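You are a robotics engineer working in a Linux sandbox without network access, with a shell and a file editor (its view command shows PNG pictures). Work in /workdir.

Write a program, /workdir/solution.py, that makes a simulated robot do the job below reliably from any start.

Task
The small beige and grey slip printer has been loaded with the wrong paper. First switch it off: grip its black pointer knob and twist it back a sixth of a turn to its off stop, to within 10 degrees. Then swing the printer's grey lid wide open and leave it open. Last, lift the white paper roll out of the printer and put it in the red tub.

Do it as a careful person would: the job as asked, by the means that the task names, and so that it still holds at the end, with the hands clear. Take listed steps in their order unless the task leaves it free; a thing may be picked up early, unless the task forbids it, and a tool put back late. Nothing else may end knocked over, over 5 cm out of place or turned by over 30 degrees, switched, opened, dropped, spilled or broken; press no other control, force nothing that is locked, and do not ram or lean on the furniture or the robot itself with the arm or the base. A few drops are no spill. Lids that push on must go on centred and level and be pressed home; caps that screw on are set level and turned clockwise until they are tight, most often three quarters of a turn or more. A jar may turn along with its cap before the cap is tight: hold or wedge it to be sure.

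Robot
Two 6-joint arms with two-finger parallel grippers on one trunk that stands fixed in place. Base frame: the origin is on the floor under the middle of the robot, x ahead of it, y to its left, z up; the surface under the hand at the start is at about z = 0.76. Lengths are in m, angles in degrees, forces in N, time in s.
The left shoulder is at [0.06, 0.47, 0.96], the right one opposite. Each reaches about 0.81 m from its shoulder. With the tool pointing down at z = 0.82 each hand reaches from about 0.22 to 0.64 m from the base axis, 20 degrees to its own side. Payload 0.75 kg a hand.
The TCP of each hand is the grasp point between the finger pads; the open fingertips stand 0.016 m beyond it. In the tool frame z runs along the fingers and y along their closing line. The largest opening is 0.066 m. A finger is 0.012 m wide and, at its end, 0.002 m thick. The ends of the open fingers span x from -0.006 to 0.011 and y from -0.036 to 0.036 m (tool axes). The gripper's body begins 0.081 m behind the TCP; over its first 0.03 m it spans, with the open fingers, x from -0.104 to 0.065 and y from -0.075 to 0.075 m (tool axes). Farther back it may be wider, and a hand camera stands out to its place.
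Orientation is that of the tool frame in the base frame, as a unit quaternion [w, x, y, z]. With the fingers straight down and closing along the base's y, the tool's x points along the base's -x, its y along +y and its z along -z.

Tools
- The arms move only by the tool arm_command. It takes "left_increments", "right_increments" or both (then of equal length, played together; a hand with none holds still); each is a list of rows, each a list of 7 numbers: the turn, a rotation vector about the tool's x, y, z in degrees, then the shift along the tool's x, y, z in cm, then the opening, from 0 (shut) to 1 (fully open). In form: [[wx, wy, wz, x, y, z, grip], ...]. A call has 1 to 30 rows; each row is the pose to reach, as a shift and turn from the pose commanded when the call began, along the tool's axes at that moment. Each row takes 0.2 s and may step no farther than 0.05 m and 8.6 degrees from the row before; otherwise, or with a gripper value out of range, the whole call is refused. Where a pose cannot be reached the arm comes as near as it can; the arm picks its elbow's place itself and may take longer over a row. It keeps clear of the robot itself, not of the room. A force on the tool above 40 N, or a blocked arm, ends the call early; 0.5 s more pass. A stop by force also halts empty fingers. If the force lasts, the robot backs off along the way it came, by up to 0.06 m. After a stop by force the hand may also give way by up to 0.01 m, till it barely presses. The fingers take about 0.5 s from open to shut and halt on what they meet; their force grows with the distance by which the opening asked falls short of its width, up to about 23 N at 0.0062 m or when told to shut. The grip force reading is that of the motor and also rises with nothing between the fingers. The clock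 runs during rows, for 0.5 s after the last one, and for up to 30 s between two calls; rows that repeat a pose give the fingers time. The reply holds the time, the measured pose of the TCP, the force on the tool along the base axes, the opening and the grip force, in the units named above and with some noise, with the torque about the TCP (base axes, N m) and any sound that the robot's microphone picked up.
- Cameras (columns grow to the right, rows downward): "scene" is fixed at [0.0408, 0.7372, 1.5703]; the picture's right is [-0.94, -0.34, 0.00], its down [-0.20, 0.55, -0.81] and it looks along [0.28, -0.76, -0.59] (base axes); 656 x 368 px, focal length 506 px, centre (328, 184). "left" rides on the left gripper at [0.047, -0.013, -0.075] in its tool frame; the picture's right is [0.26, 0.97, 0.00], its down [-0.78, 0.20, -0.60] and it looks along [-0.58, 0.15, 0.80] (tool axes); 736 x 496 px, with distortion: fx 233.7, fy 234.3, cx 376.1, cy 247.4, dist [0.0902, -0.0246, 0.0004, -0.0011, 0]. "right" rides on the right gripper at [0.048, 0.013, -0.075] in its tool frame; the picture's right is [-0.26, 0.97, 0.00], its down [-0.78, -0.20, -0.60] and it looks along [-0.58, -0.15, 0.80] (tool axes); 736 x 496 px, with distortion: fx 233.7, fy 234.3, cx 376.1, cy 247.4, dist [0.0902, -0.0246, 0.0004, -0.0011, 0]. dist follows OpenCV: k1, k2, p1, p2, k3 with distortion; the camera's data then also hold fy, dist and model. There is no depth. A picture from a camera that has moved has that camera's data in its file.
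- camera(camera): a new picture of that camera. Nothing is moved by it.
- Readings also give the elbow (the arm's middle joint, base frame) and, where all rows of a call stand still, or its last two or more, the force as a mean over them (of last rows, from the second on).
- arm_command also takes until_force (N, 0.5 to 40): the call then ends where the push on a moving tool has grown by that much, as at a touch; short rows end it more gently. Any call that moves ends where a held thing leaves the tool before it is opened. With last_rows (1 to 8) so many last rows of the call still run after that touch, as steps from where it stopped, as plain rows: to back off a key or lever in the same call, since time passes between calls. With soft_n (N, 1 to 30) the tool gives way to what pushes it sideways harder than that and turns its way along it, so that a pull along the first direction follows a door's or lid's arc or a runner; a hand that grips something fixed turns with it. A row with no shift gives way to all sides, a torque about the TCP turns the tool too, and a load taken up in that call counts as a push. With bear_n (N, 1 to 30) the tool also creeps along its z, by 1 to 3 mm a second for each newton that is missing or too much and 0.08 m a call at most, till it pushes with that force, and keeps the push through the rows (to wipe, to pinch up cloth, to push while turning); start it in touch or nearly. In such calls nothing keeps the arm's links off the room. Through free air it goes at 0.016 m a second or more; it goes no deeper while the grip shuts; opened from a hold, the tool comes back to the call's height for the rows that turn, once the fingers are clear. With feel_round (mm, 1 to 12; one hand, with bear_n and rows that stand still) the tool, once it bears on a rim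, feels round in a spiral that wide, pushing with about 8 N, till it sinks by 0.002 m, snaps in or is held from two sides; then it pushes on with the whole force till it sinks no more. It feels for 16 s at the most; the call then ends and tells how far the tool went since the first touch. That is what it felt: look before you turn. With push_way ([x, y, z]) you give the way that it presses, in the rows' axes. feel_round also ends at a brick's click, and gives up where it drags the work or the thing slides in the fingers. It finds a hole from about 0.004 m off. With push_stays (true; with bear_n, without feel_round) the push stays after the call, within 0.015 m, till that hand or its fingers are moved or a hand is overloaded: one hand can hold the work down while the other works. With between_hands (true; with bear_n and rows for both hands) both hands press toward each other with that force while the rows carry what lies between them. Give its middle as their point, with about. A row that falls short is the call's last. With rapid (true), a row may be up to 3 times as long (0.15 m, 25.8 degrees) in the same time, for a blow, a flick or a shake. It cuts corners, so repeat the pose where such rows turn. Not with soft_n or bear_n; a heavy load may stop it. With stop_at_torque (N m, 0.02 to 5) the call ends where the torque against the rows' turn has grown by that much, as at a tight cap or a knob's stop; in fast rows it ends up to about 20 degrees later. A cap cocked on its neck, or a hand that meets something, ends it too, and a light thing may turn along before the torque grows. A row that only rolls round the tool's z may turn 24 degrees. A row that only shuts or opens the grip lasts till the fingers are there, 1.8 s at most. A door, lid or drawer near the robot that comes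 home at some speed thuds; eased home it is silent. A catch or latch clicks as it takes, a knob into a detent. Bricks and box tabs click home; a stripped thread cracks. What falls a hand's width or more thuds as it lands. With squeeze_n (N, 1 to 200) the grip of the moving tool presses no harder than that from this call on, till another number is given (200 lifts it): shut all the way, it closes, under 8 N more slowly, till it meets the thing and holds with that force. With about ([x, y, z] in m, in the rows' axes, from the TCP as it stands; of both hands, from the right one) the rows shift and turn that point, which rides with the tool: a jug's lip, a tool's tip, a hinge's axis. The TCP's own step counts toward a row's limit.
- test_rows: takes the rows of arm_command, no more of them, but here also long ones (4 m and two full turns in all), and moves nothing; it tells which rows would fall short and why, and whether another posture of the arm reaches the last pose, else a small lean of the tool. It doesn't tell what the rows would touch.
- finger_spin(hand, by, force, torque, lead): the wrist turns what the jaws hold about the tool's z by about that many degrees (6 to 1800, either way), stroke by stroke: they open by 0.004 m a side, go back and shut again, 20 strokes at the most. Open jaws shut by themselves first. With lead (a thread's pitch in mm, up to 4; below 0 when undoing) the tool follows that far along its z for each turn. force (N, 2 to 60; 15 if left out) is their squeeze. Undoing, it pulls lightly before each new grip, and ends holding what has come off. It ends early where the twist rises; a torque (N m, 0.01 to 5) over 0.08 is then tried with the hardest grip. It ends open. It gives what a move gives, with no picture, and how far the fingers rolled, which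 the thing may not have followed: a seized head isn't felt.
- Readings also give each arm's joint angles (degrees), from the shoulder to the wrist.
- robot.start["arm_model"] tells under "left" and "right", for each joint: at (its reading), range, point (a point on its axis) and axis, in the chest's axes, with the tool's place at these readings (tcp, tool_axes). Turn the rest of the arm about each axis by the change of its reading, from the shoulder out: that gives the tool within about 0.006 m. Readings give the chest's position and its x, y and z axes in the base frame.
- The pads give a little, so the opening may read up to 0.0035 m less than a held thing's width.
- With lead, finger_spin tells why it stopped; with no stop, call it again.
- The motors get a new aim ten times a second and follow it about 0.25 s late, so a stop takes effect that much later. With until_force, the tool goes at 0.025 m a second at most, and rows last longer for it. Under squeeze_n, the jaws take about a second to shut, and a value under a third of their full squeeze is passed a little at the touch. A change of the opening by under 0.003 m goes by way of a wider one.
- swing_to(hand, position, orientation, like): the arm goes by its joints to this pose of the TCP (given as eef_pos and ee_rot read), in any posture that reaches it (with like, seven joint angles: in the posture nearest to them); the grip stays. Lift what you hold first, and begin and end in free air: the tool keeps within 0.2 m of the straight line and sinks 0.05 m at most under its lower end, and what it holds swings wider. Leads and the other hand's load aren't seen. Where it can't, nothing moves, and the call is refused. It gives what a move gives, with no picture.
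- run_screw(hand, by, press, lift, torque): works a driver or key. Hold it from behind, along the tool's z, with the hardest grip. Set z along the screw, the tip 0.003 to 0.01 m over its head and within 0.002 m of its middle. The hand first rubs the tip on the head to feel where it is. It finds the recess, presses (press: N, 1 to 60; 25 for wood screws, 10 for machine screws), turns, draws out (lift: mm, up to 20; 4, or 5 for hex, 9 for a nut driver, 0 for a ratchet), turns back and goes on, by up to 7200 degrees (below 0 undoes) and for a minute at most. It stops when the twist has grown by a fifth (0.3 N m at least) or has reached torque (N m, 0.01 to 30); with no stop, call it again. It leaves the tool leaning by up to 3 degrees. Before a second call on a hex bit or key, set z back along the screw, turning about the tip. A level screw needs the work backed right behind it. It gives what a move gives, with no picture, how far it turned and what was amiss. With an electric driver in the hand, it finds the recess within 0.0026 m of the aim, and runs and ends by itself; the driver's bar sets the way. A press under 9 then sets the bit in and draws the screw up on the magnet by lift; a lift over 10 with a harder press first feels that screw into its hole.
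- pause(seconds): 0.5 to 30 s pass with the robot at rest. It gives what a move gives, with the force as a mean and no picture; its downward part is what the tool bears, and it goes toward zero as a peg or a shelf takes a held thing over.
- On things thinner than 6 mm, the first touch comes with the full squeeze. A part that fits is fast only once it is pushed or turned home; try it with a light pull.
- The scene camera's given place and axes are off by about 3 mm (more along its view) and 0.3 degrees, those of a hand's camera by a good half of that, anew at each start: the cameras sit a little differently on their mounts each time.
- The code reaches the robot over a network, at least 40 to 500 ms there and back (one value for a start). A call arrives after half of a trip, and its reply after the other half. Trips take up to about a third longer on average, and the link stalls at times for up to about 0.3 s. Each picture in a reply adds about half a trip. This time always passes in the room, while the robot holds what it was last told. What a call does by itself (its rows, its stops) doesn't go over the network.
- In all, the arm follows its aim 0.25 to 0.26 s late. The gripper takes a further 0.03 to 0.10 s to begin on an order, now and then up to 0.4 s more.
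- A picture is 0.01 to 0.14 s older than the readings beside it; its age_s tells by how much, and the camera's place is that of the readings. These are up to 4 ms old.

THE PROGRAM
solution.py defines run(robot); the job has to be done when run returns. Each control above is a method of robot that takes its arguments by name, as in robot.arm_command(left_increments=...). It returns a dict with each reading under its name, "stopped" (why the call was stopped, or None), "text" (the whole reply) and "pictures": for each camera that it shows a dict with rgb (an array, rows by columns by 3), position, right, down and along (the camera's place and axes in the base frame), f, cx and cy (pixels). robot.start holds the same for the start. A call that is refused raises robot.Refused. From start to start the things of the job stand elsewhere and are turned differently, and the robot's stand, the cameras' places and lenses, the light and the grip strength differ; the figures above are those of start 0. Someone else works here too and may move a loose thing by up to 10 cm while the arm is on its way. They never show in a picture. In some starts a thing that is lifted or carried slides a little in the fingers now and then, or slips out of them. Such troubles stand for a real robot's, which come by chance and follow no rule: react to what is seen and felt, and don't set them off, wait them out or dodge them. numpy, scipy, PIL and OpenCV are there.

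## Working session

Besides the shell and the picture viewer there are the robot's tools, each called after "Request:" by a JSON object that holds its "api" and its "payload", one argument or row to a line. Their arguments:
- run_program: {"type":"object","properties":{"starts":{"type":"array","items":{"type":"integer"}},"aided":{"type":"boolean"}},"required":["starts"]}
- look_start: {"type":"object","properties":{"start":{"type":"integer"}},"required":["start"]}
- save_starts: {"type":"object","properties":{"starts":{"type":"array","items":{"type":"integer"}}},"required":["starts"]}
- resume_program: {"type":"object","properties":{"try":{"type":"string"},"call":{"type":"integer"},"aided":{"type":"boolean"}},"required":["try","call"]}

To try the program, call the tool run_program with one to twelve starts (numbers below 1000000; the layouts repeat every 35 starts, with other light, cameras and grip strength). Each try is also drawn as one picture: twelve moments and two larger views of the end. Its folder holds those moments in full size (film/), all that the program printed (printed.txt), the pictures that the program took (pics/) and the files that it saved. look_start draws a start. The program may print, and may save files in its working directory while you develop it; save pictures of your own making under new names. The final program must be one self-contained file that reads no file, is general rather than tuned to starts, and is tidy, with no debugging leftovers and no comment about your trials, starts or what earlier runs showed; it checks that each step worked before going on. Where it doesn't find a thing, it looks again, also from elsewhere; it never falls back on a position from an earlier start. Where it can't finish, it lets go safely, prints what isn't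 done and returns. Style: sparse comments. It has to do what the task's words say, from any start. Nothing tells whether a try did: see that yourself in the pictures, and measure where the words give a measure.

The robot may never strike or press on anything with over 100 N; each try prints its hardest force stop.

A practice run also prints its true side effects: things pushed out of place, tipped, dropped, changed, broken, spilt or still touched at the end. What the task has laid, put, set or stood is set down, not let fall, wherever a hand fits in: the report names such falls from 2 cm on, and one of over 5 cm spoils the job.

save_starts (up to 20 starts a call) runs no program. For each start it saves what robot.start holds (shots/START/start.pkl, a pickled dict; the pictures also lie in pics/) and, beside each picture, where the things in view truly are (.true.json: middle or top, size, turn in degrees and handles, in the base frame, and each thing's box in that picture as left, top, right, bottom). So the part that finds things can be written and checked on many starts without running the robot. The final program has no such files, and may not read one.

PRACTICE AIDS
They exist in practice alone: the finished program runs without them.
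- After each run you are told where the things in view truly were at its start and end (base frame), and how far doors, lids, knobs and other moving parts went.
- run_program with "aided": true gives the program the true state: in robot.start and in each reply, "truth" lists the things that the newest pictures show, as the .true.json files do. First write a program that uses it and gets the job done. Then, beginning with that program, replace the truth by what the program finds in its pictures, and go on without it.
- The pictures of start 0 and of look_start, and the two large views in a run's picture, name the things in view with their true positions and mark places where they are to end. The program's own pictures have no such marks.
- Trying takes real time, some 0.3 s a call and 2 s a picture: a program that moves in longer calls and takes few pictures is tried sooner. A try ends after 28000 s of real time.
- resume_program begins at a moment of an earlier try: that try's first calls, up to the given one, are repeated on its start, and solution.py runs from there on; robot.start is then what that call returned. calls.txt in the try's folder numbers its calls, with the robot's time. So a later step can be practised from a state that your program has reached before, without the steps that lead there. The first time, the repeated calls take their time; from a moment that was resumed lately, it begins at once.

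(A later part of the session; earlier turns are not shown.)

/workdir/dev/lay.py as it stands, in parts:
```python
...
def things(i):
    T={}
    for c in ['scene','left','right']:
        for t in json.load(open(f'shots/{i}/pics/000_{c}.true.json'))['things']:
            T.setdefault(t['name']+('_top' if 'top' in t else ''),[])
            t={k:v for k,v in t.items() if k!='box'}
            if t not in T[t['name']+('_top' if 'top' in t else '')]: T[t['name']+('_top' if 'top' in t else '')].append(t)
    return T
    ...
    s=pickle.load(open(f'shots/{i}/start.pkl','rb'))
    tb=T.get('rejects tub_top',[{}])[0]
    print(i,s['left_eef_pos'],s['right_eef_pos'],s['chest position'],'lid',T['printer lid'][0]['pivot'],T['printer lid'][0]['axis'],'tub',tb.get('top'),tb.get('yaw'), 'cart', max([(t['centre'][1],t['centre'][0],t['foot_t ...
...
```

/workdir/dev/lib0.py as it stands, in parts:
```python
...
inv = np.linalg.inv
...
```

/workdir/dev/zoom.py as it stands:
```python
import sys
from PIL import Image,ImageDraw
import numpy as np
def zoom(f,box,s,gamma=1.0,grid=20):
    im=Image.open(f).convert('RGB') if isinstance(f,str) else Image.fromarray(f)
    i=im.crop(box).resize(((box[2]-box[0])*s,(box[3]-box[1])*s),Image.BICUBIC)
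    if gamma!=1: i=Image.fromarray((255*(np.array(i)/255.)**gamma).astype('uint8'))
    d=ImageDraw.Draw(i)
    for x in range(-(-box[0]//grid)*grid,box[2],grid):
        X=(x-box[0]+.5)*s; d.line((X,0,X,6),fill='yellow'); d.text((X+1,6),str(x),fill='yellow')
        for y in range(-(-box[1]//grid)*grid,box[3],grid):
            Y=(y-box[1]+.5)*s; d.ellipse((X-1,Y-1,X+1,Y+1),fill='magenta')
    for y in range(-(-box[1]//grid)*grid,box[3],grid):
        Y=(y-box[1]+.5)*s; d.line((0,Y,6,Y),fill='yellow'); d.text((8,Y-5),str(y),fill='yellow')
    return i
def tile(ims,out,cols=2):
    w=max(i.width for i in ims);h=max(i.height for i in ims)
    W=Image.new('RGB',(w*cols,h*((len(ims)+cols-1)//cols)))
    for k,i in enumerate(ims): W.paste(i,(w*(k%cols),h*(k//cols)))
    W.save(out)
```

View /workdir/dev/v.png

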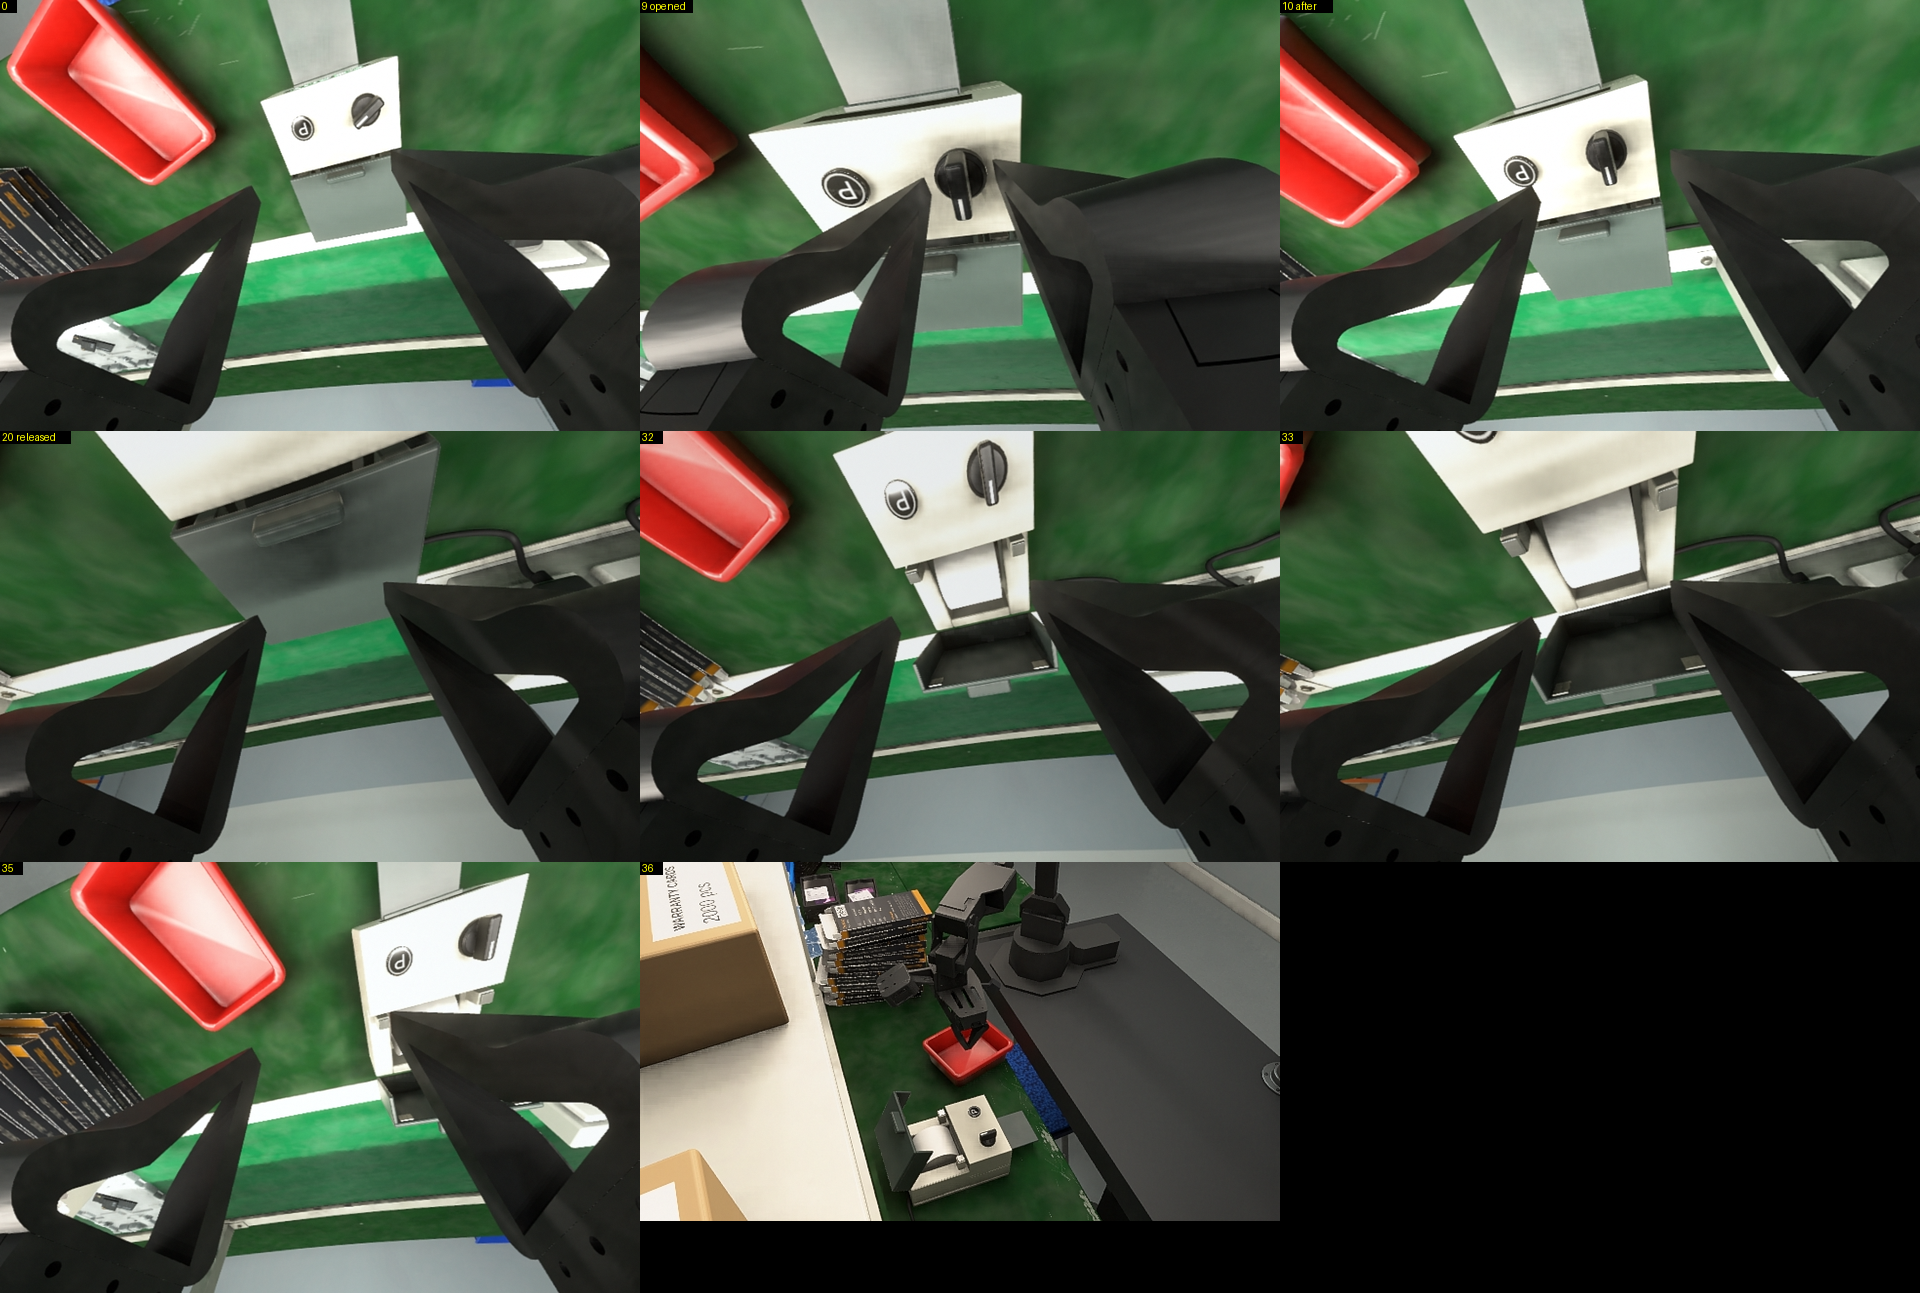

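View /workdir/dev/sc0.png

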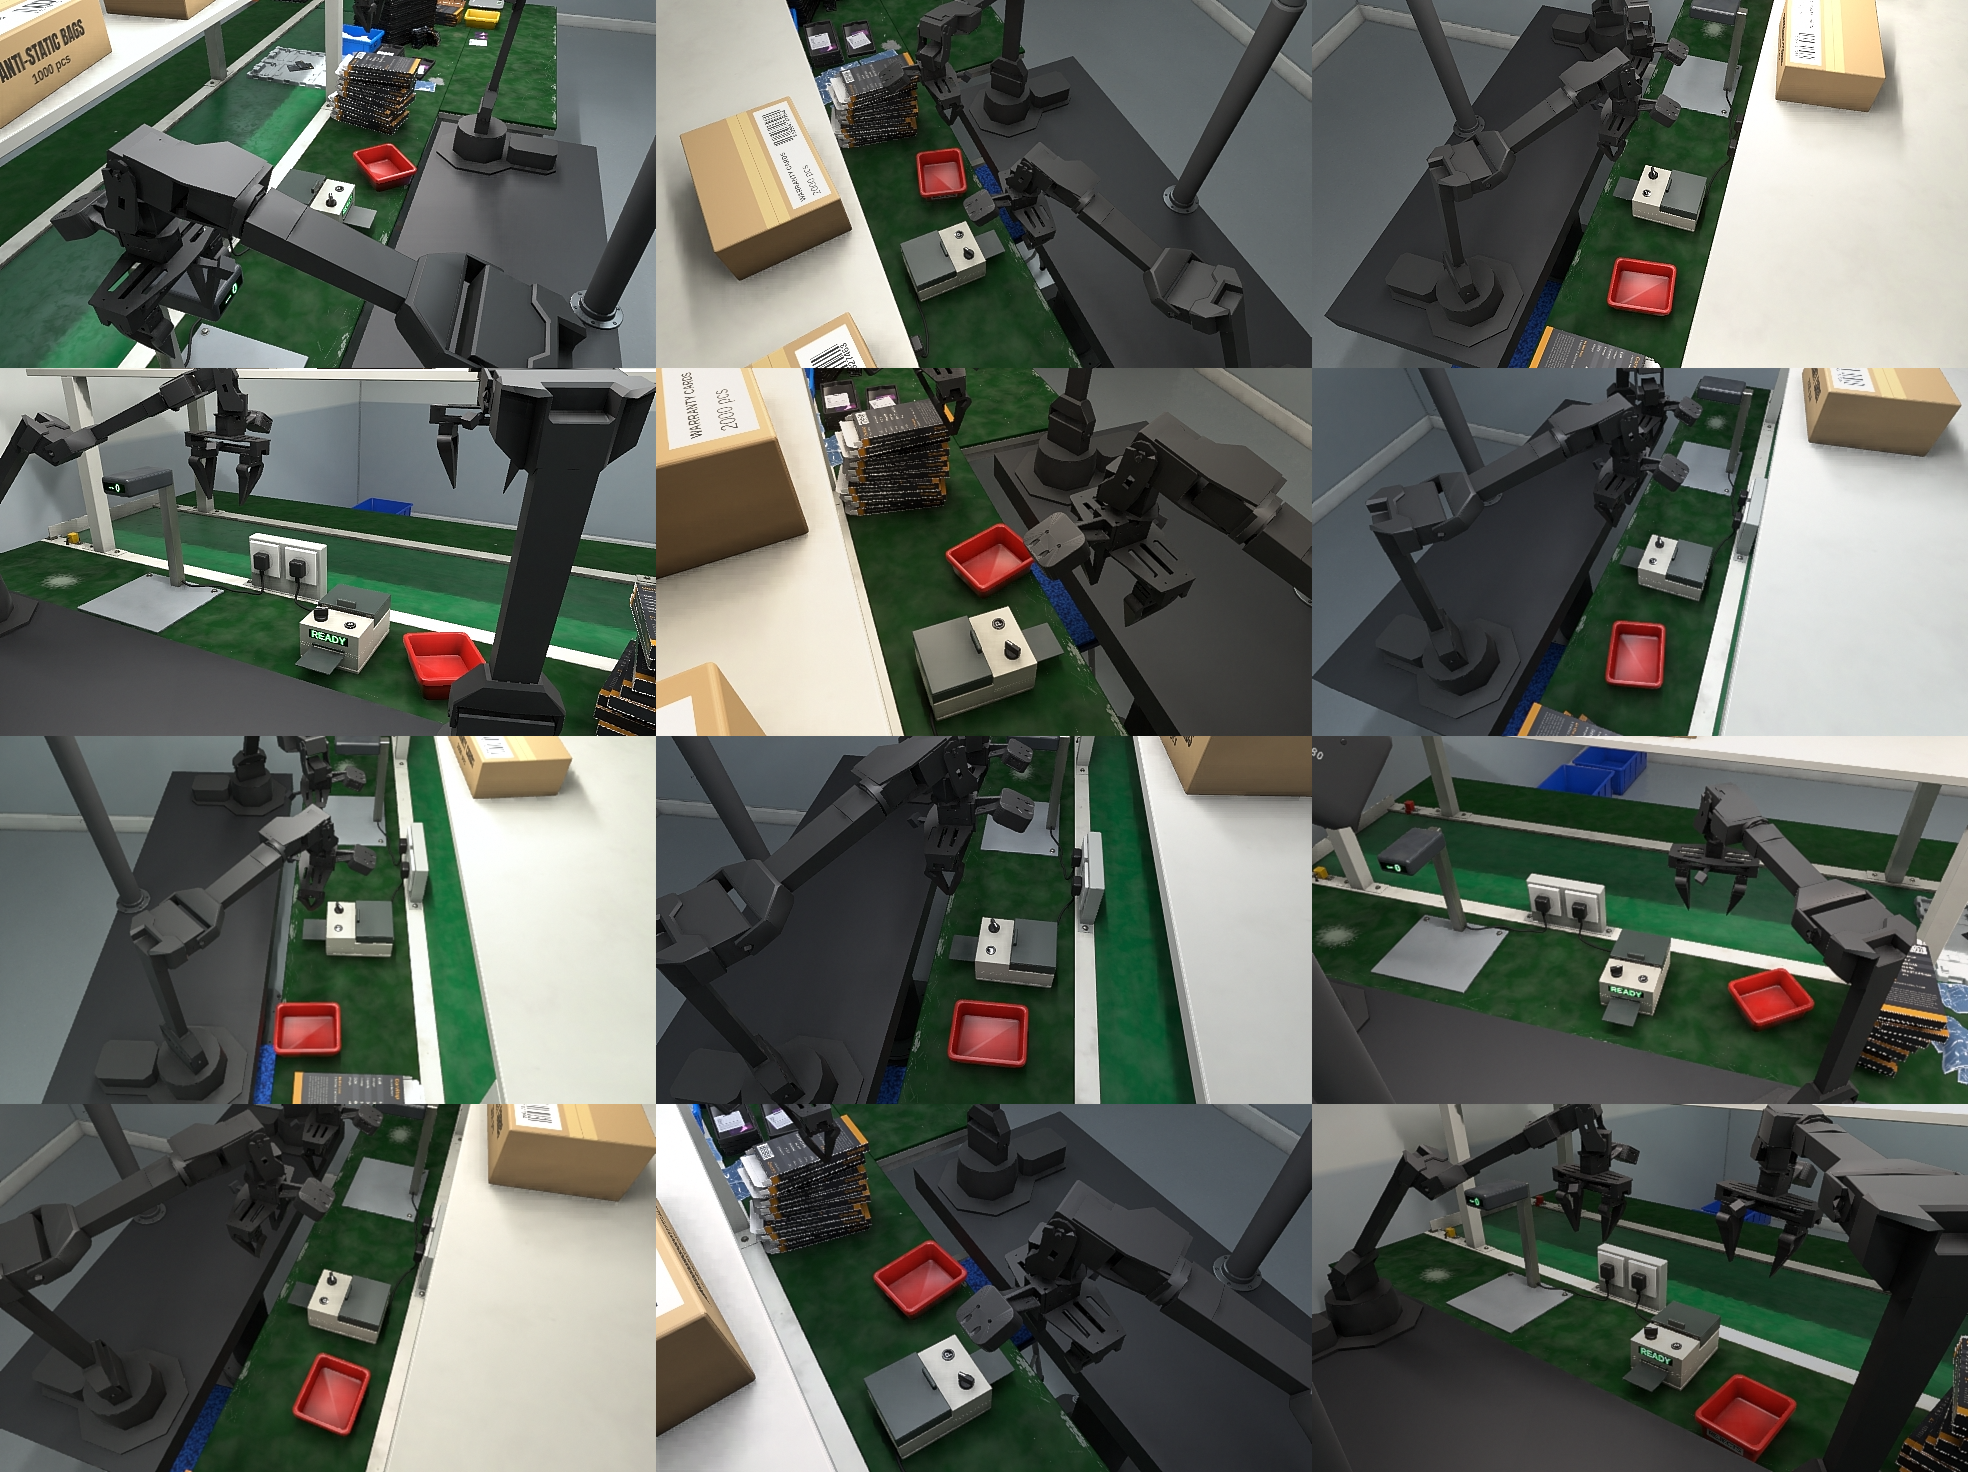

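```bash
cd /workdir; cat dev/t4.py; python - <<'E'
import pickle
s=pickle.load(open('/workdir/shots/12/start.pkl','rb'))
for k,v in s.items():
    if k not in('pictures',): print(k, v if k!='arm_model' else v['right'])
M=pickle.load(open('/workdir/runs/006_start12/moves.pkl','rb'))
print(len(M)); print(M[3])
E
```

```text
import sys; sys.path.insert(0,'dev')
from lib0 import *
from scipy.optimize import least_squares
for hyp in (0,1):
  DATA=[]
  for st in [0,2,12,16,22,29]:
    M=[m for m in pickle.load(open(f'runs/006_start{st}/moves.pkl','rb')) if m[0]=='right']; s=pickle.load(open(f'shots/{st}/start.pkl','rb')); C=Chain(s,'right'); q0=C.at
    T0=pose(q2m(s['right_ee_rot']),s['right_eef_pos']); fix=pose(DOWN,T0[:3,3])@inv(T0) if hyp else np.eye(4)
    D=[]
    for _,p,R,r in M:
        if r['stopped']: break
        T1=pose(q2m(r['right_ee_rot']),r['right_eef_pos']); w=Rot.from_matrix(T0[:3,:3].T@T1[:3,:3]).as_rotvec(); Q=[q0]
        for a in np.linspace(0,1,9)[1:]:
            Q.append(C.ik(pose(T0[:3,:3]@Rot.from_rotvec(a*w).as_matrix(),T0[:3,3]*(1-a)+a*T1[:3,3]),Q[-1])[0])
        q0=Q[-1];T0=T1; c=fix@pose(R,p)
        e=np.r_[Rot.from_matrix(c[:3,:3]@T1[:3,:3].T).as_rotvec(),c[:3,3]-T1[:3,3]]
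        wr=T1[:3,3]-.2*T1[:3,2]
        D.append((np.diff(Q,axis=0),C.fk(q0)[1],e,np.linalg.norm((wr-C.point[1])[:2])))
    DATA.append(D)
  def res(x):
    out=[]
    for D in DATA:
        m=np.zeros(6); rest=np.zeros(6)
        for dQ,J,e,rad in D:
            for d in dQ: m+=(np.sign(d)-m)*(1-np.exp(-np.abs(np.degrees(d))/x[12]))
            b=np.radians(x[:6]*m+x[6:12]); b[1]*=(rad/.5)**x[14]
            r=e-J@b; out.append(r-x[13]*rest); rest=r
    return np.array(out)
  s=least_squares(lambda x:(res(x)*[100,100,100,1000,1000,1000]).ravel(),[.17,1,.4,.1,.2,.2,0,-.7,.1,0,-.2,0,.4,.3,1],loss='soft_l1')
  R=res(s.x); print(hyp,s.cost,s.x.round(2),np.degrees(R[:,:3]).std(0).round(2),(R[:,3:].std(0)*1000).round(1),(np.abs(R[:,3:]).max(0)*1000).round(1))
stopped None
text time_s: 0.0
left_eef_pos: [0.2806, 0.0742, 1.0825]
left_ee_rot: [-0.003, 0.001, 1.0, 0.005]
left_force: [0.4, -0.7, 1.1]
left_torque: [-0.01, -0.01, -0.01]
left_finger_gap: 0.0661
left_finger_force: 0.2
left_joint angles: [60.8, 20.8, 0.0, 57.0, 0.0, 102.8, 60.7]
left_elbow: [0.1393, 0.3279, 1.2179]
right_eef_pos: [0.336, -0.2496, 1.0844]
right_ee_rot: [-0.003, -0.001, 1.0, -0.003]
right_force: [-0.6, -0.1, -0.2]
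right_torque: [0.01, -0.01, -0.01]
right_finger_gap: 0.0662
right_finger_force: 0.0
right_joint angles: [38.6, -0.7, 0.0, 86.2, 0.1, 95.0, 38.4]
right_elbow: [0.1028, -0.4318, 1.2608]
chest position: [0.0, -0.0001, 0.96]
chest axes: [[1.0, 0.0, 0.0], [0.0, 1.0, 0.0], [0.0, 0.0, 1.0]]
time_s 0.0
left_eef_pos [0.2806, 0.0742, 1.0825]
left_ee_rot [-0.003, 0.001, 1.0, 0.005]
left_force [0.4, -0.7, 1.1]
left_torque [-0.01, -0.01, -0.01]
left_finger_gap 0.0661
left_finger_force 0.2
left_joint angles [60.8, 20.8, 0.0, 57.0, 0.0, 102.8, 60.7]
left_elbow [0.1393, 0.3279, 1.2179]
right_eef_pos [0.336, -0.2496, 1.0844]
right_ee_rot [-0.003, -0.001, 1.0, -0.003]
right_force [-0.6, -0.1, -0.2]
right_torque [0.01, -0.01, -0.01]
right_finger_gap 0.0662
right_finger_force 0.0
right_joint angles [38.6, -0.7, 0.0, 86.2, 0.1, 95.0, 38.4]
right_elbow [0.1028, -0.4318, 1.2608]
chest position [0.0, -0.0001, 0.96]
chest axes [[1.0, 0.0, 0.0], [0.0, 1.0, 0.0], [0.0, 0.0, 1.0]]
arm_model {'at': [38.56, -0.7, 0.0, 86.22, 0.07, 94.98, 38.43], 'range': [[-175.0, 175.0], [-104.0, 70.0], [0.0, 0.0], [2.0, 178.0], [-175.0, 175.0], [-105.0, 126.0], [-175.0, 175.0]], 'point': [[0.06, -0.47, -0.0481], [0.06, -0.47, 0.0], [0.06, -0.47, 0.0], [0.1037, -0.4352, 0.3007], [0.2596, -0.3109, 0.3163], [0.3376, -0.2487, 0.3241], [0.3368, -0.2492, 0.2194]], 'axis': [[0.0, 0.0, 1.0], [-0.6234, 0.7819, 0.0], [0.0, 0.0, 0.0], [-0.6234, 0.7819, 0.0], [0.7795, 0.6215, 0.0781], [-0.6234, 0.7819, 0.0012], [-0.0076, -0.0045, -1.0]], 'slides': [False, False, False, False, False, False, False], 'tcp': [0.3361, -0.2496, 0.1244], 'tool_axes': [[-1.0, -0.0016, 0.0068], [-0.0017, 1.0, -0.0045], [-0.0068, -0.0045, -1.0]]}
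42
('right', array([ 0.404, -0.05 ,  0.948]), array([[-1.00000000e+00,  9.67885842e-20,  5.98367805e-17],
       [-1.09926167e-19,  1.00000000e+00,  6.60390309e-20],
       [-3.86967783e-17, -8.41242282e-20, -1.00000000e+00]]), {'stopped': None, 'time_s': 8.9, 'left_eef_pos': [0.2633, 0.3984, 1.1478], 'left_ee_rot': [-0.006, 0.001, 1.0, -0.001], 'left_force': [6.4, -3.5, 3.2], 'left_torque': [-0.17, -0.26, 0.01], 'left_finger_gap': 0.0661, 'left_finger_force': 0.0, 'left_joint angles': [19.2, -24.1, 0.0, 96.8, 0.3, 108.1, 19.1], 'left_elbow': [-0.004, 0.4911, 1.2566], 'right_eef_pos': [0.4046, -0.05, 0.9491], 'right_ee_rot': [0.003, 0.002, 1.0, -0.001], 'right_force': [-19.6, -22.5, -6.7], 'right_torque': [0.14, -0.23, -0.02], 'right_finger_gap': 0.0662, 'right_finger_force': 0.0, 'right_joint angles': [50.7, 41.4, 0.0, 48.0, -0.3, 90.5, 50.9], 'right_elbow': [0.2157, -0.2804, 1.1473], "right joints allow a turn about the tool's z of": [120.0, -220.0], 'chest position': [0.0, -0.0001, 0.96], 'chest axes': [[1.0, 0.0, 0.0], [0.0, 1.0, 0.0], [0.0, 0.0, 1.0]], 'truth': [{'name': 'printer power switch', 'centre': [0.4, -0.02, 0.851], 'handles': [[0.4, -0.02, 0.858]], 'moves': 'turns', 'axis': [0.0, 0.0, -1.0], 'pivot': [0.4, -0.02, 0.842], 'now': 60.0, 'shut_open': [0.0, 60.0]}, {'name': 'printer lid', 'centre': [0.496, -0.05, 0.845], 'handles': [[0.45, -0.05, 0.86]], 'moves': 'turns', 'axis': [0.0, 1.0, 0.0], 'pivot': [0.54, -0.05, 0.82], 'now': -0.0, 'shut_open': [0.0, 100.0]}, {'name': 'paper roll', 'centre': [0.48, -0.05, 0.806], 'size': [0.058, 0.068, 0.068], 'yaw': -90.0, 'tilt': 9, 'foot_top_z': [0.767, 0.844]}, {'name': 'rejects tub', 'top': [0.397, -0.207, 0.763], 'size': [0.097, 0.122], 'yaw': 103.0}, {'name': 'print key', 'centre': [0.4, -0.08, 0.844], 'handles':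 [[0.4, -0.08, 0.845]], 'moves': 'slides', 'axis': [0.0, 0.0, -1.0], 'now': -0.0, 'shut_open': [0.0, 0.002]}, {'name': 'slip printer', 'centre': [0.423, -0.05, 0.803], 'size': [0.12, 0.235, 0.086], 'yaw': -90.0, 'tilt': 0, 'foot_top_z': [0.76, 0.845]}, {'name': 'rejects tub', 'centre': [0.397, -0.207, 0.785], 'size': [0.125, 0.15, 0.05], 'yaw': 103.0, 'tilt': 0, 'foot_top_z': [0.76, 0.81]}, {'name': 'slip printer cord', 'centre': [0.559, 0.08, 0.772], 'corners': [[0.583, 0.133, 0.801], [0.573, 0.137, 0.768], [0.541, -0.01, 0.78], [0.541, -0.01, 0.78]], 'top_z': 0.815}, {'name': 'slip printer plug', 'centre': [0.593, 0.135, 0.845], 'size': [0.036, 0.04, 0.043], 'yaw': -90.0, 'tilt': 90, 'foot_top_z': [0.825, 0.865]}, {'name': 'barcode reader plug', 'centre': [0.593, 0.235, 0.845], 'size': [0.036, 0.04, 0.043], 'yaw': -90.0, 'tilt': 90, 'foot_top_z': [0.825, 0.865]}, {'name': 'barcode reader cord', 'centre': [0.554, 0.316, 0.773], 'corners': [[0.584, 0.238, 0.802], [0.519, 0.435, 0.78], [0.519, 0.435, 0.78], [0.573, 0.232, 0.768]], 'top_z': 0.815}], 'pictures': {}})
```

```bash
cd /workdir; cat > dev/p1.py <<'E'
"""Switch the slip printer off, swing its lid open and put its paper roll in the red tub."""
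import cv2
import numpy as np
from numpy.linalg import inv, norm
from scipy.spatial.transform import Rotation as Rot

BENCH = 0.76

# Printer frame: origin on the deck between knob and key, x toward the hinge, z up.
DECK_HEIGHT = 0.082
DECK_X, LID_X, HALF_WIDTH, LID_Z = (-0.030, 0.043), (0.046, 0.140), 0.06, 0.010
KNOB, KEY = np.array([0, 0.03, 0]), np.array([0, -0.03, 0])
KNOB_TOP, KNOB_RADIUS, BLADE_WIDTH, KNOB_ON = 0.022, 0.0135, 0.008, -60.0
HINGE, LID_STOP = np.array([0.14, 0, -0.022]), 100.0
TAB, TAB_WIDTH = np.array([0.05, 0, 0.018]), 0.040
BAY = np.array([0.08, 0, -0.036])
ROLL_RADIUS, ROLL_LENGTH = 0.034, 0.058
TUB_RIM, TUB_FOOT, TUB_HEIGHT, TUB_FLOOR = (0.150, 0.125), (0.126, 0.101), 0.05, 0.003


# Geometry

def rot(axis, degrees):
    return Rot.from_euler(axis, degrees, degrees=True).as_matrix()


def rotvec(R):
    return Rot.from_matrix(R).as_rotvec()


def pose(R=np.eye(3), p=(0, 0, 0)):
    T = np.eye(4)
    T[:3, :3], T[:3, 3] = R, p
    return T


def twist(v):
    return pose(Rot.from_rotvec(v[:3]).as_matrix(), v[3:])


def apply(T, points):
    return np.asarray(points, float) @ T[:3, :3].T + T[:3, 3]


def nudge(T, v):
    """T turned about its own origin and shifted, both along the base axes."""
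    return pose(Rot.from_rotvec(v[:3]).as_matrix() @ T[:3, :3], T[:3, 3] + v[3:])


def gap_to(goal, T):
    return np.r_[rotvec(goal[:3, :3] @ T[:3, :3].T), goal[:3, 3] - T[:3, 3]]


def heading(T):
    return np.degrees(np.arctan2(T[1, 0], T[0, 0]))


def wrap(angle, period):
    return (angle + period / 2) % period - period / 2


def lid_pose(angle):
    R = rot("y", angle)
    return pose(R, HINGE - R @ HINGE)


def rectangle(xs, half_width, z):
    return np.array([(xs[0], -half_width, z), (xs[1], -half_width, z),
                     (xs[1], half_width, z), (xs[0], half_width, z)])


def circle(radius, count=16):
    a = np.linspace(0, 2 * np.pi, count, endpoint=False)
    return radius * np.c_[np.cos(a), np.sin(a), np.zeros(count)]


def edges(corners, sign=0, step=0.004, trim=0.003):
    """Samples along a polyline: point, direction, and which side is brighter (0: either)."""
    rows = []
    for a, b in zip(np.array(corners[:-1]), np.array(corners[1:])):
        length = norm(b - a)
        way = (b - a) / length
        for t in np.linspace(trim, length - trim, max(2, int(length / step))):
            rows.append([*(a + t * way), *way, sign])
    return np.array(rows)


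# Pictures

class View:
    def __init__(self, picture):
        self.image = cv2.GaussianBlur(picture["rgb"].astype(np.float32), (0, 0), 0.7)
        axes = np.stack([picture["right"], picture["down"], picture["along"]], 1)
        self.T = pose(Rot.from_matrix(axes).as_matrix(), picture["position"])
        self.focal = np.array([picture["f"], picture.get("fy", picture["f"])])
        self.centre = np.array([picture["cx"], picture["cy"]])
        self.dist = np.array(picture.get("dist", np.zeros(5)), float)
        self.free = np.ones(self.image.shape[:2], np.uint8)

    def project(self, points):
        c = apply(inv(self.T), points)
        x, y = np.moveaxis(c[..., :2] / np.maximum(c[..., 2:], 1e-4), -1, 0)
        k1, k2, p1, p2, k3 = self.dist
        r = np.minimum(x * x + y * y, 3.9)
        g = 1 + r * (k1 + r * (k2 + r * k3))
        u = x * g + 2 * p1 * x * y + p2 * (r + 2 * x * x)
        v = y * g + p1 * (r + 2 * y * y) + 2 * p2 * x * y
        return self.centre + self.focal * np.stack([u, v], -1)

    def colours(self, points):
        uv = self.project(points)
        return sample(self.image, uv), sample(self.free, uv) > 0

    def cast(self, points, z):
        """Where the points seem to lie on the level plane at height z."""
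        eye = self.T[:3, 3]
        return eye + (points - eye) * ((eye[2] - z) / (eye[2] - points[:, 2:]))


def sample(image, uv):
    uv = np.clip(uv, -9, 9999).astype(np.float32)
    return cv2.remap(image, uv[..., 0], uv[..., 1], cv2.INTER_LINEAR)


class Plan:
    """A level grid on which pictures and outlines are laid as if seen from above."""

    def __init__(self, middle, half_size, cell):
        self.middle, self.cell, self.n = np.array(middle, float), cell, int(half_size / cell)
        k = np.arange(-self.n, self.n + 1) * cell
        self.points = self.middle + np.stack(np.meshgrid(k, k, [0.0]), -1)[:, :, 0]

    def blank(self):
        return np.zeros(self.points.shape[:2], np.float32)

    def paint(self, image, view, points, value):
        ij = (view.cast(points, self.middle[2]) - self.middle)[:, :2] / self.cell + self.n
        hull = cv2.convexHull(np.round(16 * ij.clip(-999, 1999)).astype(np.int32))
        cv2.fillConvexPoly(image, hull, value, shift=4)
        return image


def seek_edges(view, T, model, reach):
    uv = view.project(apply(T, model[:, :3]))
    along = view.project(apply(T, model[:, :3] + 1e-3 * model[:, 3:6])) - uv
    along /= norm(along, axis=1, keepdims=True) + 1e-9
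    normal = np.c_[-along[:, 1], along[:, 0]]
    k = np.arange(-reach - 1.5, reach + 1.6, 0.5)
    spots = uv[:, None] + k[None, :, None] * normal[:, None]
    profile = sum(sample(view.image, spots + a * along[:, None]) for a in (-1.5, 0, 1.5)) / 3
    free = sample(view.free, spots) > 0
    step, k, sign = profile[:, 4:] - profile[:, :-4], k[2:-2], model[:, 6:]
    size = np.where(sign == 0, norm(step, axis=2) / np.sqrt(3), sign * step.mean(2))
    mid = size[:, 1:-1]
    peak = (mid >= size[:, 2:]) & (mid > size[:, :-2]) & free[:, :-6] & free[:, 6:]
    score = peak * np.sqrt(mid.clip(0)) * np.exp(-0.5 * (k[1:-1] / reach) ** 2)
    i, j = np.arange(len(model)), score.argmax(1) + 1
    a, b, c = size[i, j - 1], size[i, j], size[i, j + 1]
    offset = k[j] + 0.25 * np.clip((a - c) / np.minimum(a - 2 * b + c, -1e-6), -1, 1)
    seen = free[:, free.shape[1] // 2]
    return uv + offset[:, None] * normal, normal, seen, seen & (score.max(1) > 0) & (b > 7)


def fit_edges(view, T, model, sigma, reaches, start=np.zeros(6)):
    """The pose near T that lays the model on the picture; which samples fit; which are in sight."""
    def pixels(v):
        return view.project(apply(T @ twist(v), model[:, :3]))

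    v, prior = np.array(start, float), np.diag(1 / np.square(sigma))
    for reach in reaches:
        uv, normal, seen, found = seek_edges(view, T @ twist(v), model, reach)
        now = pixels(v)
        J = np.stack([((pixels(v + 1e-5 * e) - now) * normal).sum(1) / 1e-5 for e in np.eye(6)], 1)
        for slack in (0.6, 0.4, 0.25, 0.25):
            miss = ((uv - pixels(v)) * normal).sum(1)
            w = 0.5 * found / (1 + (miss / (reach * slack)) ** 2)
            v += np.linalg.solve(J.T @ (w[:, None] * J) + prior, J.T @ (w * miss) - prior @ v)
    miss = ((uv - pixels(v)) * normal).sum(1)
    return T @ twist(v), found & (np.abs(miss) < 1), seen


# Finding things

DECK_EDGES = edges(rectangle(DECK_X, HALF_WIDTH, 0)[[0, 1, 2, 3, 0]], -1, 0.003)
LID_EDGES = edges(rectangle(LID_X, HALF_WIDTH, LID_Z), 0, 0.005)


def shows_controls(view, printer):
    spots = np.array([KNOB + circle(0.008) + [0, 0, 0.004], KEY + circle(0.007) + [0, 0, 0.002],
                      circle(0.006) + [0.028, -0.03, 0], circle(0.006) + [-0.018, -0.008, 0]])
    knob, key, *deck = np.median(view.colours(apply(printer, spots))[0].mean(2), axis=1)
    return knob < 0.6 * max(deck) and key < 0.9 * max(deck)


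def find_printer(view, middle=(0.42, 0.0), half_size=0.6):
    """The printer's level pose, by its bright deck with two dark controls next to the grey lid."""
    z = BENCH + DECK_HEIGHT
    plan = Plan([*middle, z], half_size, 0.003)
    patch = Plan([*middle, z], 0.1, 0.003)
    grey = np.sqrt(view.colours(plan.points)[0].min(2))
    grey = cv2.GaussianBlur(grey, (0, 0), 0.8)
    guesses = []
    for yaw in range(-48, 49, 8):
        T = pose(rot("z", yaw), patch.middle)
        model, mask = patch.blank() + 0.3, patch.blank()
        patch.paint(mask, view, apply(T, rectangle((-0.045, 0.075), 0.075, 0)), 1)
        body = [rectangle((DECK_X[0], LID_X[1]), HALF_WIDTH, h) for h in (0, -DECK_HEIGHT)]
        patch.paint(mask, view, apply(T, np.vstack(body)), 0)
        patch.paint(mask, view, apply(T, rectangle((DECK_X[0], 0.075), HALF_WIDTH, 0)), 1)
        patch.paint(model, view, apply(T, rectangle(DECK_X, HALF_WIDTH, 0) * 0.97), 1)
        patch.paint(model, view, apply(T, KEY + circle(0.009)), 0.4)
        knob = np.vstack([circle(0.012), circle(0.005) + [0, 0, KNOB_TOP]])
        patch.paint(model, view, apply(T, KNOB + knob), 0.1)
        model = mask * (model - model[mask > 0].mean())
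        mean, square = (cv2.filter2D(g, -1, mask / mask.sum()) for g in (grey, grey ** 2))
        score = cv2.filter2D(grey, -1, model / norm(model) / np.sqrt(mask.sum()))
        score /= np.sqrt(np.abs(square - mean ** 2) + 1)
        guesses.append((score.max(), yaw, plan.points.reshape(-1, 3)[score.argmax()]))
    for score, yaw, place in sorted(guesses, key=lambda g: -g[0])[:3]:
        T, good, seen = fit_edges(view, pose(rot("z", yaw), place), DECK_EDGES,
                                  [1e-5, 1e-5, 0.1, 0.01, 0.01, 1e-5], (4, 3, 2, 2))
        if DEBUG: print('   printer', round(float(score), 2), yaw, good.mean().round(2), shows_controls(view, T))
        if score > 0.5 and good.mean() > 0.5 and shows_controls(view, T):
            return T
    return None


def redness(rgb):
    """1 on red plastic, -1 on the green bench, 0 on whatever may be in the way."""
    r, g, b = np.moveaxis(rgb, -1, 0)
    red = (r > 1.35 * g + 12) & (r > 1.35 * b + 12) & (g - b < 0.3 * (r - b))
    green = (g > 1.25 * r + 3) & (g > 1.1 * b + 2)
    return red.astype(np.float32) - green


def find_tub(views, middle=(0.42, 0.0), half_size=0.7):
    """The tub's pose on the bench (x along its length), and how much of its outline is in sight."""
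    corner = np.array([(1, 1, 0), (-1, 1, 0), (-1, -1, 0), (1, -1, 0)])[:, None]
    shape = np.vstack([(corner * [a / 2 - 0.014, b / 2 - 0.014, 0] + circle(0.013) + [0, 0, z]).reshape(-1, 3)
                       for (a, b), z in ((TUB_RIM, 0), (TUB_FOOT, -TUB_HEIGHT))])
    place, yaw = np.array([*middle, BENCH + TUB_HEIGHT - 0.002]), 0
    for size, cell, turns in ((half_size, 0.006, range(-90, 90, 30)), (0.2, 0.003, range(-90, 90, 6)),
                              (0.17, 0.0015, range(-6, 7, 2))):
        plan, patch = Plan(place, size, cell), Plan(place, 0.15, cell)
        maps = [redness(rgb) * free for rgb, free in (view.colours(plan.points) for view in views)]
        results = []
        for turn in turns:
            outline = apply(pose(rot("z", yaw + turn), place), shape)
            models = [patch.paint(patch.blank(), view, outline, 1) for view in views]
            score = sum(cv2.filter2D(m, -1, k / k.sum(), borderType=cv2.BORDER_CONSTANT)
                        for m, k in zip(maps, models))
            results.append((score.max(), yaw + turn, plan.points[score > score.max() - 0.004]))
        share, yaw, places = max(results, key=lambda r: r[0])
        if share < 0.15:
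            return None
        place = np.median(places, axis=0)
    if DEBUG: print('   tub', round(float(share), 2), (1000 * np.ptp(places, axis=0)).round(1))
    return pose(rot("z", yaw), [*place[:2], BENCH])
DEBUG = False
E
cat > dev/t5.py <<'E'
import sys,pickle,time; sys.path.insert(0,'dev')
import p1; from p1 import *
from lay import things
p1.DEBUG=True
np.set_printoptions(suppress=True,linewidth=200)
for i in range(35):
    s=pickle.load(open(f'shots/{i}/start.pkl','rb')); T=things(i)
    P=np.array(T['printer lid'][0]['pivot'])-HINGE; tb=T['rejects tub'][0]
    v=View(s['pictures']['scene']); t=time.time()
    import io,contextlib; b=io.StringIO()
    with contextlib.redirect_stdout(b):
        A=find_printer(v); t1=time.time(); B=find_tub([v]); t2=time.time()
    print(i,None if A is None else ((1000*(A[:3,3]-P))[:2].round(1),round(heading(A),1)), None if B is None else ((1000*(B[:2,3]-tb['centre'][:2])).round(1),wrap(heading(B)-tb['yaw']-90,180).round(0)),round(t1-t,2),round(t2-t1,2),' '.join(b.getvalue().split()))
E
python dev/t5.py | sed 's/array//g; s/np.float64//g'
```

```text
0 (([  0.5, -17.2]), (-0.0)) (([  3., -32.]), (-1.0)) 0.34 0.08 printer 0.84 0 1.0 True tub 0.96 [3. 3. 0.]
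1 (([-1., -9.]), (-0.1)) (([ -3. , -14.5]), (1.0)) 0.33 0.09 printer 0.74 0 1.0 True tub 0.96 [4.5 3. 0. ]
2 (([-4.2,  4.5]), (0.1)) (([-4.7,  4.5]), (0.0)) 0.34 0.09 printer 0.76 0 1.0 True tub 1.0 [3. 1.5 0. ]
3 (([-2.3,  1.5]), (0.0)) (([3. , 3.2]), (0.0)) 0.33 0.08 printer 0.83 0 0.97 True tub 0.81 [4.5 3. 0. ]
4 (([-3.4, -1.9]), (-0.1)) (([-5., -7.]), (0.0)) 0.32 0.08 printer 0.77 0 1.0 True tub 0.94 [3. 3. 0.]
5 (([2.5, 8.2]), (0.0)) (([2.2, 7.3]), (-2.0)) 0.32 0.09 printer 0.77 0 1.0 True tub 0.98 [4.5 4.5 0. ]
6 (([ 3. , -7.8]), (0.1)) (([ 3., -4.]), (-1.0)) 0.32 0.08 printer 0.79 0 1.0 True tub 0.99 [4.5 1.5 0. ]
7 (([-0.3, -2.9]), (0.2)) (([ 1. , -1.5]), (0.0)) 0.32 0.08 printer 0.79 0 1.0 True tub 1.0 [1.5 1.5 0. ]
8 (([-3.2,  2. ]), (-0.2)) (([-1.,  2.]), (0.0)) 0.32 0.08 printer 0.83 0 1.0 True tub 0.96 [3. 3. 0.]
9 (([-0.1,  0.3]), (0.3)) (([1. , 0.5]), (0.0)) 0.34 0.09 printer 0.78 0 1.0 True tub 1.0 [4.5 6. 0. ]Traceback (most recent call last):
  File "/workdir/dev/t5.py", line 8, in <module>
    P=np.array(T['printer lid'][0]['pivot'])-HINGE; tb=T['rejects tub'][0]
                                                       ~^^^^^^^^^^^^^^^
KeyError: 'rejects tub'
```

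```bash
cd /workdir; sed -i "s/tb=T\['rejects tub'\]\[0\]/tb=T.get('rejects tub',[dict(centre=[0,0,0],yaw=0)])[0]/; s/range(35)/range(10,35)/" dev/t5.py; python dev/t5.py | sed 's/array//g; s/np.float64//g'
```

```text
10 (([ 0. , -4.6]), (-0.1)) (([ 300., -345.]), (-80.0)) 0.39 0.09 printer 0.81 0 1.0 True tub 0.97 [3. 3. 0.]
11 (([-4.7, -1.4]), (0.2)) (([-0.5, -3. ]), (1.0)) 0.38 0.09 printer 0.82 0 1.0 True tub 0.93 [3. 3. 0.]
12 (([ 5.4, 13.3]), (-0.1)) (([ 6.5, 22.5]), (1.0)) 0.35 0.09 printer 0.84 0 1.0 True tub 0.71 [3. 4.5 0. ]
13 (([3.1, 4.2]), (0.5)) (([5. , 4.5]), (1.0)) 0.34 0.09 printer 0.8 0 1.0 True tub 1.0 [6. 6. 0.]
14 (([-0.8,  4.5]), (0.2)) (([-0.5, -1. ]), (2.0)) 0.34 0.09 printer 0.76 0 0.89 True tub 0.96 [1.5 6. 0. ]
15 (([ 3.7, -0.4]), (0.1)) (([  4. , -12.5]), (-1.0)) 0.34 0.09 printer 0.77 0 1.0 True tub 0.98 [3. 3. 0.]
16 (([0.7, 3.9]), (-0.0)) (([0.5, 1.8]), (-1.0)) 0.34 0.09 printer 0.78 0 1.0 True tub 0.94 [3. 1.5 0. ]
17 (([ 1.5, -4.5]), (-0.0)) (([  2., -11.]), (0.0)) 0.35 0.09 printer 0.74 0 1.0 True tub 0.98 [3. 3. 0.]
18 (([-1.5, -2.3]), (-0.2)) (([-2. , -4.5]), (0.0)) 0.35 0.09 printer 0.77 0 0.99 True tub 0.96 [3. 4.5 0. ]
19 (([2., 4.]), (0.4)) (([0.5, 4.5]), (-1.0)) 0.35 0.09 printer 0.79 0 1.0 True tub 1.0 [4.5 3. 0. ]
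20 (([-3. ,  3.5]), (-0.0)) (([-3.2,  1.7]), (1.0)) 0.35 0.09 printer 0.75 0 1.0 True tub 0.96 [1.5 1.5 0. ]
21 (([ 8.7, -0.8]), (-0.1)) (([8. , 0.5]), (0.0)) 0.34 0.09 printer 0.78 0 1.0 True tub 1.0 [4.5 4.5 0. ]
22 (([-5.9,  3.4]), (-0.4)) (([-7., -1.]), (0.0)) 0.34 0.09 printer 0.75 0 1.0 True tub 0.95 [1.5 4.5 0. ]
23 (([ 4.9, -4.3]), (-0.3)) (([  3.5, -10.5]), (0.0)) 0.36 0.1 printer 0.76 0 1.0 True tub 0.96 [3. 3. 0.]
24 (([-1.2,  1.5]), (-0.3)) (([-3.5, -4. ]), (1.0)) 0.35 0.09 printer 0.79 0 1.0 True tub 0.96 [3. 3. 0.]
25 (([0.6, 8.5]), (0.1)) (([-1.5, 12. ]), (0.0)) 0.35 0.09 printer 0.78 0 1.0 True tub 0.99 [6. 1.5 0. ]
26 (([ 1.4, -2.9]), (0.2)) (([ 1.7, -2. ]), (0.0)) 0.35 0.09 printer 0.77 0 1.0 True tub 1.0 [1.5 3. 0. ]
27 (([-0.1, -4. ]), (0.0)) (([-0.5, -9. ]), (-1.0)) 0.35 0.09 printer 0.76 0 1.0 True tub 0.97 [3. 3. 0.]
28 (([-4.1,  7.1]), (0.7)) (([-3.7,  9. ]), (0.0)) 0.35 0.09 printer 0.79 0 1.0 True tub 1.0 [4.5 3. 0. ]
29 (([2.8, 5.1]), (0.3)) (([5. , 6.5]), (0.0)) 0.35 0.09 printer 0.83 0 1.0 True tub 0.9 [4.5 4.5 0. ]
30 (([3.8, 7.8]), (0.4)) (([ 6., 10.]), (1.0)) 0.34 0.09 printer 0.82 0 1.0 True tub 1.0 [3. 1.5 0. ]
31 (([-2.8, -3. ]), (0.2)) (([ 341.2, -330. ]), (-40.0)) 0.34 0.09 printer 0.83 0 1.0 True tub 0.89 [1.5 3. 0. ]
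32 (([-2.9,  9.6]), (0.2)) (([-0.8, 15. ]), (1.0)) 0.33 0.09 printer 0.85 0 1.0 True tub 0.57 [4.5 4.5 0. ]
33 (([-3.5,  5.8]), (0.4)) (([-3. ,  4.3]), (-2.0)) 0.34 0.09 printer 0.76 0 1.0 True tub 1.0 [4.5 4.5 0. ]
34 (([-0.9,  3.6]), (0.2)) (([0. , 1.8]), (-2.0)) 0.35 0.09 printer 0.78 0 1.0 True tub 1.0 [3. 4.5 0. ]
```

```bash
cd /workdir; python - <<'E'
import sys; sys.path.insert(0,'dev')
from lay import things
import numpy as np,pickle
out=[]
for i in range(35):
    T=things(i); P=np.array(T['printer lid'][0]['pivot'])-[.14,0,-.022]; tb=T['rejects tub_top'][0]
    s=pickle.load(open(f'shots/{i}/start.pkl','rb'))
    out.append(f"{i}: P {P[0]:.2f},{P[1]:.2f} tub {tb['top'][0]-P[0]:.3f},{tb['top'][1]-P[1]:.3f},{tb['yaw']:.0f} L {np.round(s['left_eef_pos'],2).tolist()} R {np.round(s['right_eef_pos'],2).tolist()}")
print('\n'.join(out).replace(', ',','))
from zoom import *
L=pickle.load(open('/workdir/runs/005_start4/log.pkl','rb'))
g=lambda k:list(L[k]['pictures'].values())[0]['rgb']
tile([zoom(g(32),(290,0,500,320),3),zoom(g(33),(220,0,520,320),3),zoom(g(10),(340,135,410,225),10,grid=10)],'dev/v.png',3)
E
```

```text
0: P 0.35,-0.15 tub -0.059,-0.232,43 L [0.3,0.47,1.15] R [0.37,-0.47,1.15]
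1: P 0.35,-0.10 tub -0.038,-0.256,165 L [0.29,0.05,1.08] R [0.32,-0.27,1.13]
2: P 0.35,-0.05 tub 0.059,-0.262,-82 L [0.29,0.05,1.08] R [0.31,-0.17,1.13]
3: P 0.35,-0.15 tub 0.037,-0.199,120 L [0.29,0.02,1.08] R [0.33,-0.38,1.14]
4: P 0.35,-0.10 tub -0.060,-0.217,-72 L [0.29,0.05,1.08] R [0.36,-0.34,1.11]
5: P 0.35,-0.05 tub 0.037,-0.264,-166 L [0.28,0.06,1.08] R [0.31,-0.17,1.11]
6: P 0.35,-0.05 tub -0.065,-0.294,-87 L [0.29,0.05,1.08] R [0.3,-0.18,1.08]
7: P 0.35,-0.10 tub 0.018,-0.197,-88 L [0.29,0.05,1.08] R [0.3,-0.2,1.13]
8: P 0.35,-0.10 tub 0.065,-0.301,36 L [0.3,0.47,1.16] R [0.34,-0.25,1.08]
9: P 0.35,-0.10 tub 0.084,-0.220,176 L [0.28,0.05,1.08] R [0.28,-0.22,1.12]
10: P 0.35,-0.10 tub -0.050,-0.235,-80 L [0.29,0.04,1.08] R [0.41,-0.42,1.11]
11: P 0.35,-0.10 tub -0.048,-0.200,-97 L [0.29,0.02,1.08] R [0.31,-0.28,1.08]
12: P 0.40,-0.05 tub -0.003,-0.157,103 L [0.28,0.07,1.08] R [0.34,-0.25,1.08]
13: P 0.35,-0.15 tub -0.028,-0.171,151 L [0.4,0.47,1.12] R [0.3,-0.36,1.12]
14: P 0.40,-0.05 tub -0.053,-0.333,-2 L [0.28,0.06,1.08] R [0.3,-0.18,1.11]
15: P 0.35,-0.05 tub 0.009,-0.332,-103 L [0.28,0.08,1.08] R [0.3,-0.18,1.08]
16: P 0.35,-0.05 tub 0.083,-0.176,-59 L [0.28,0.06,1.08] R [0.34,-0.25,1.08]
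17: P 0.40,-0.10 tub 0.063,-0.213,90 L [0.28,0.06,1.08] R [0.34,-0.24,1.08]
18: P 0.35,-0.05 tub -0.009,-0.241,-16 L [0.28,0.06,1.08] R [0.28,-0.21,1.12]
19: P 0.35,-0.10 tub -0.079,-0.185,-7 L [0.29,0.04,1.08] R [0.31,-0.29,1.14]
20: P 0.35,-0.10 tub 0.041,-0.186,81 L [0.29,0.03,1.08] R [0.33,-0.26,1.11]
21: P 0.35,-0.10 tub 0.017,-0.301,-32 L [0.3,0.47,1.16] R [0.36,-0.27,1.08]
22: P 0.40,-0.10 tub 0.033,-0.208,106 L [0.28,0.06,1.08] R [0.36,-0.33,1.13]
23: P 0.40,-0.05 tub -0.072,-0.289,-106 L [0.29,0.05,1.08] R [0.33,-0.26,1.08]
24: P 0.35,-0.05 tub 0.093,-0.285,75 L [0.28,0.06,1.08] R [0.39,-0.29,1.08]
25: P 0.35,-0.05 tub -0.077,-0.205,92 L [0.29,0.05,1.08] R [0.31,-0.17,1.08]
26: P 0.40,-0.10 tub 0.046,-0.165,122 L [0.28,0.06,1.08] R [0.29,-0.2,1.12]
27: P 0.35,-0.10 tub 0.003,-0.281,63 L [0.29,0.04,1.08] R [0.34,-0.24,1.08]
28: P 0.35,-0.15 tub 0.064,-0.183,90 L [0.3,0.47,1.16] R [0.29,-0.3,1.18]
29: P 0.35,-0.15 tub 0.098,-0.170,112 L [0.4,0.47,1.08] R [0.3,-0.36,1.08]
30: P 0.35,-0.05 tub 0.025,-0.248,91 L [0.28,0.07,1.08] R [0.29,-0.2,1.13]
31: P 0.35,-0.10 tub -0.010,-0.225,138 L [0.29,0.03,1.08] R [0.4,-0.41,1.11]
32: P 0.35,-0.10 tub 0.043,-0.260,-77 L [0.29,0.05,1.08] R [0.32,-0.32,1.1]
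33: P 0.40,-0.10 tub -0.028,-0.223,56 L [0.29,0.04,1.08] R [0.29,-0.21,1.11]
34: P 0.35,-0.05 tub 0.022,-0.200,152 L [0.29,0.04,1.08] R [0.34,-0.25,1.1]
```

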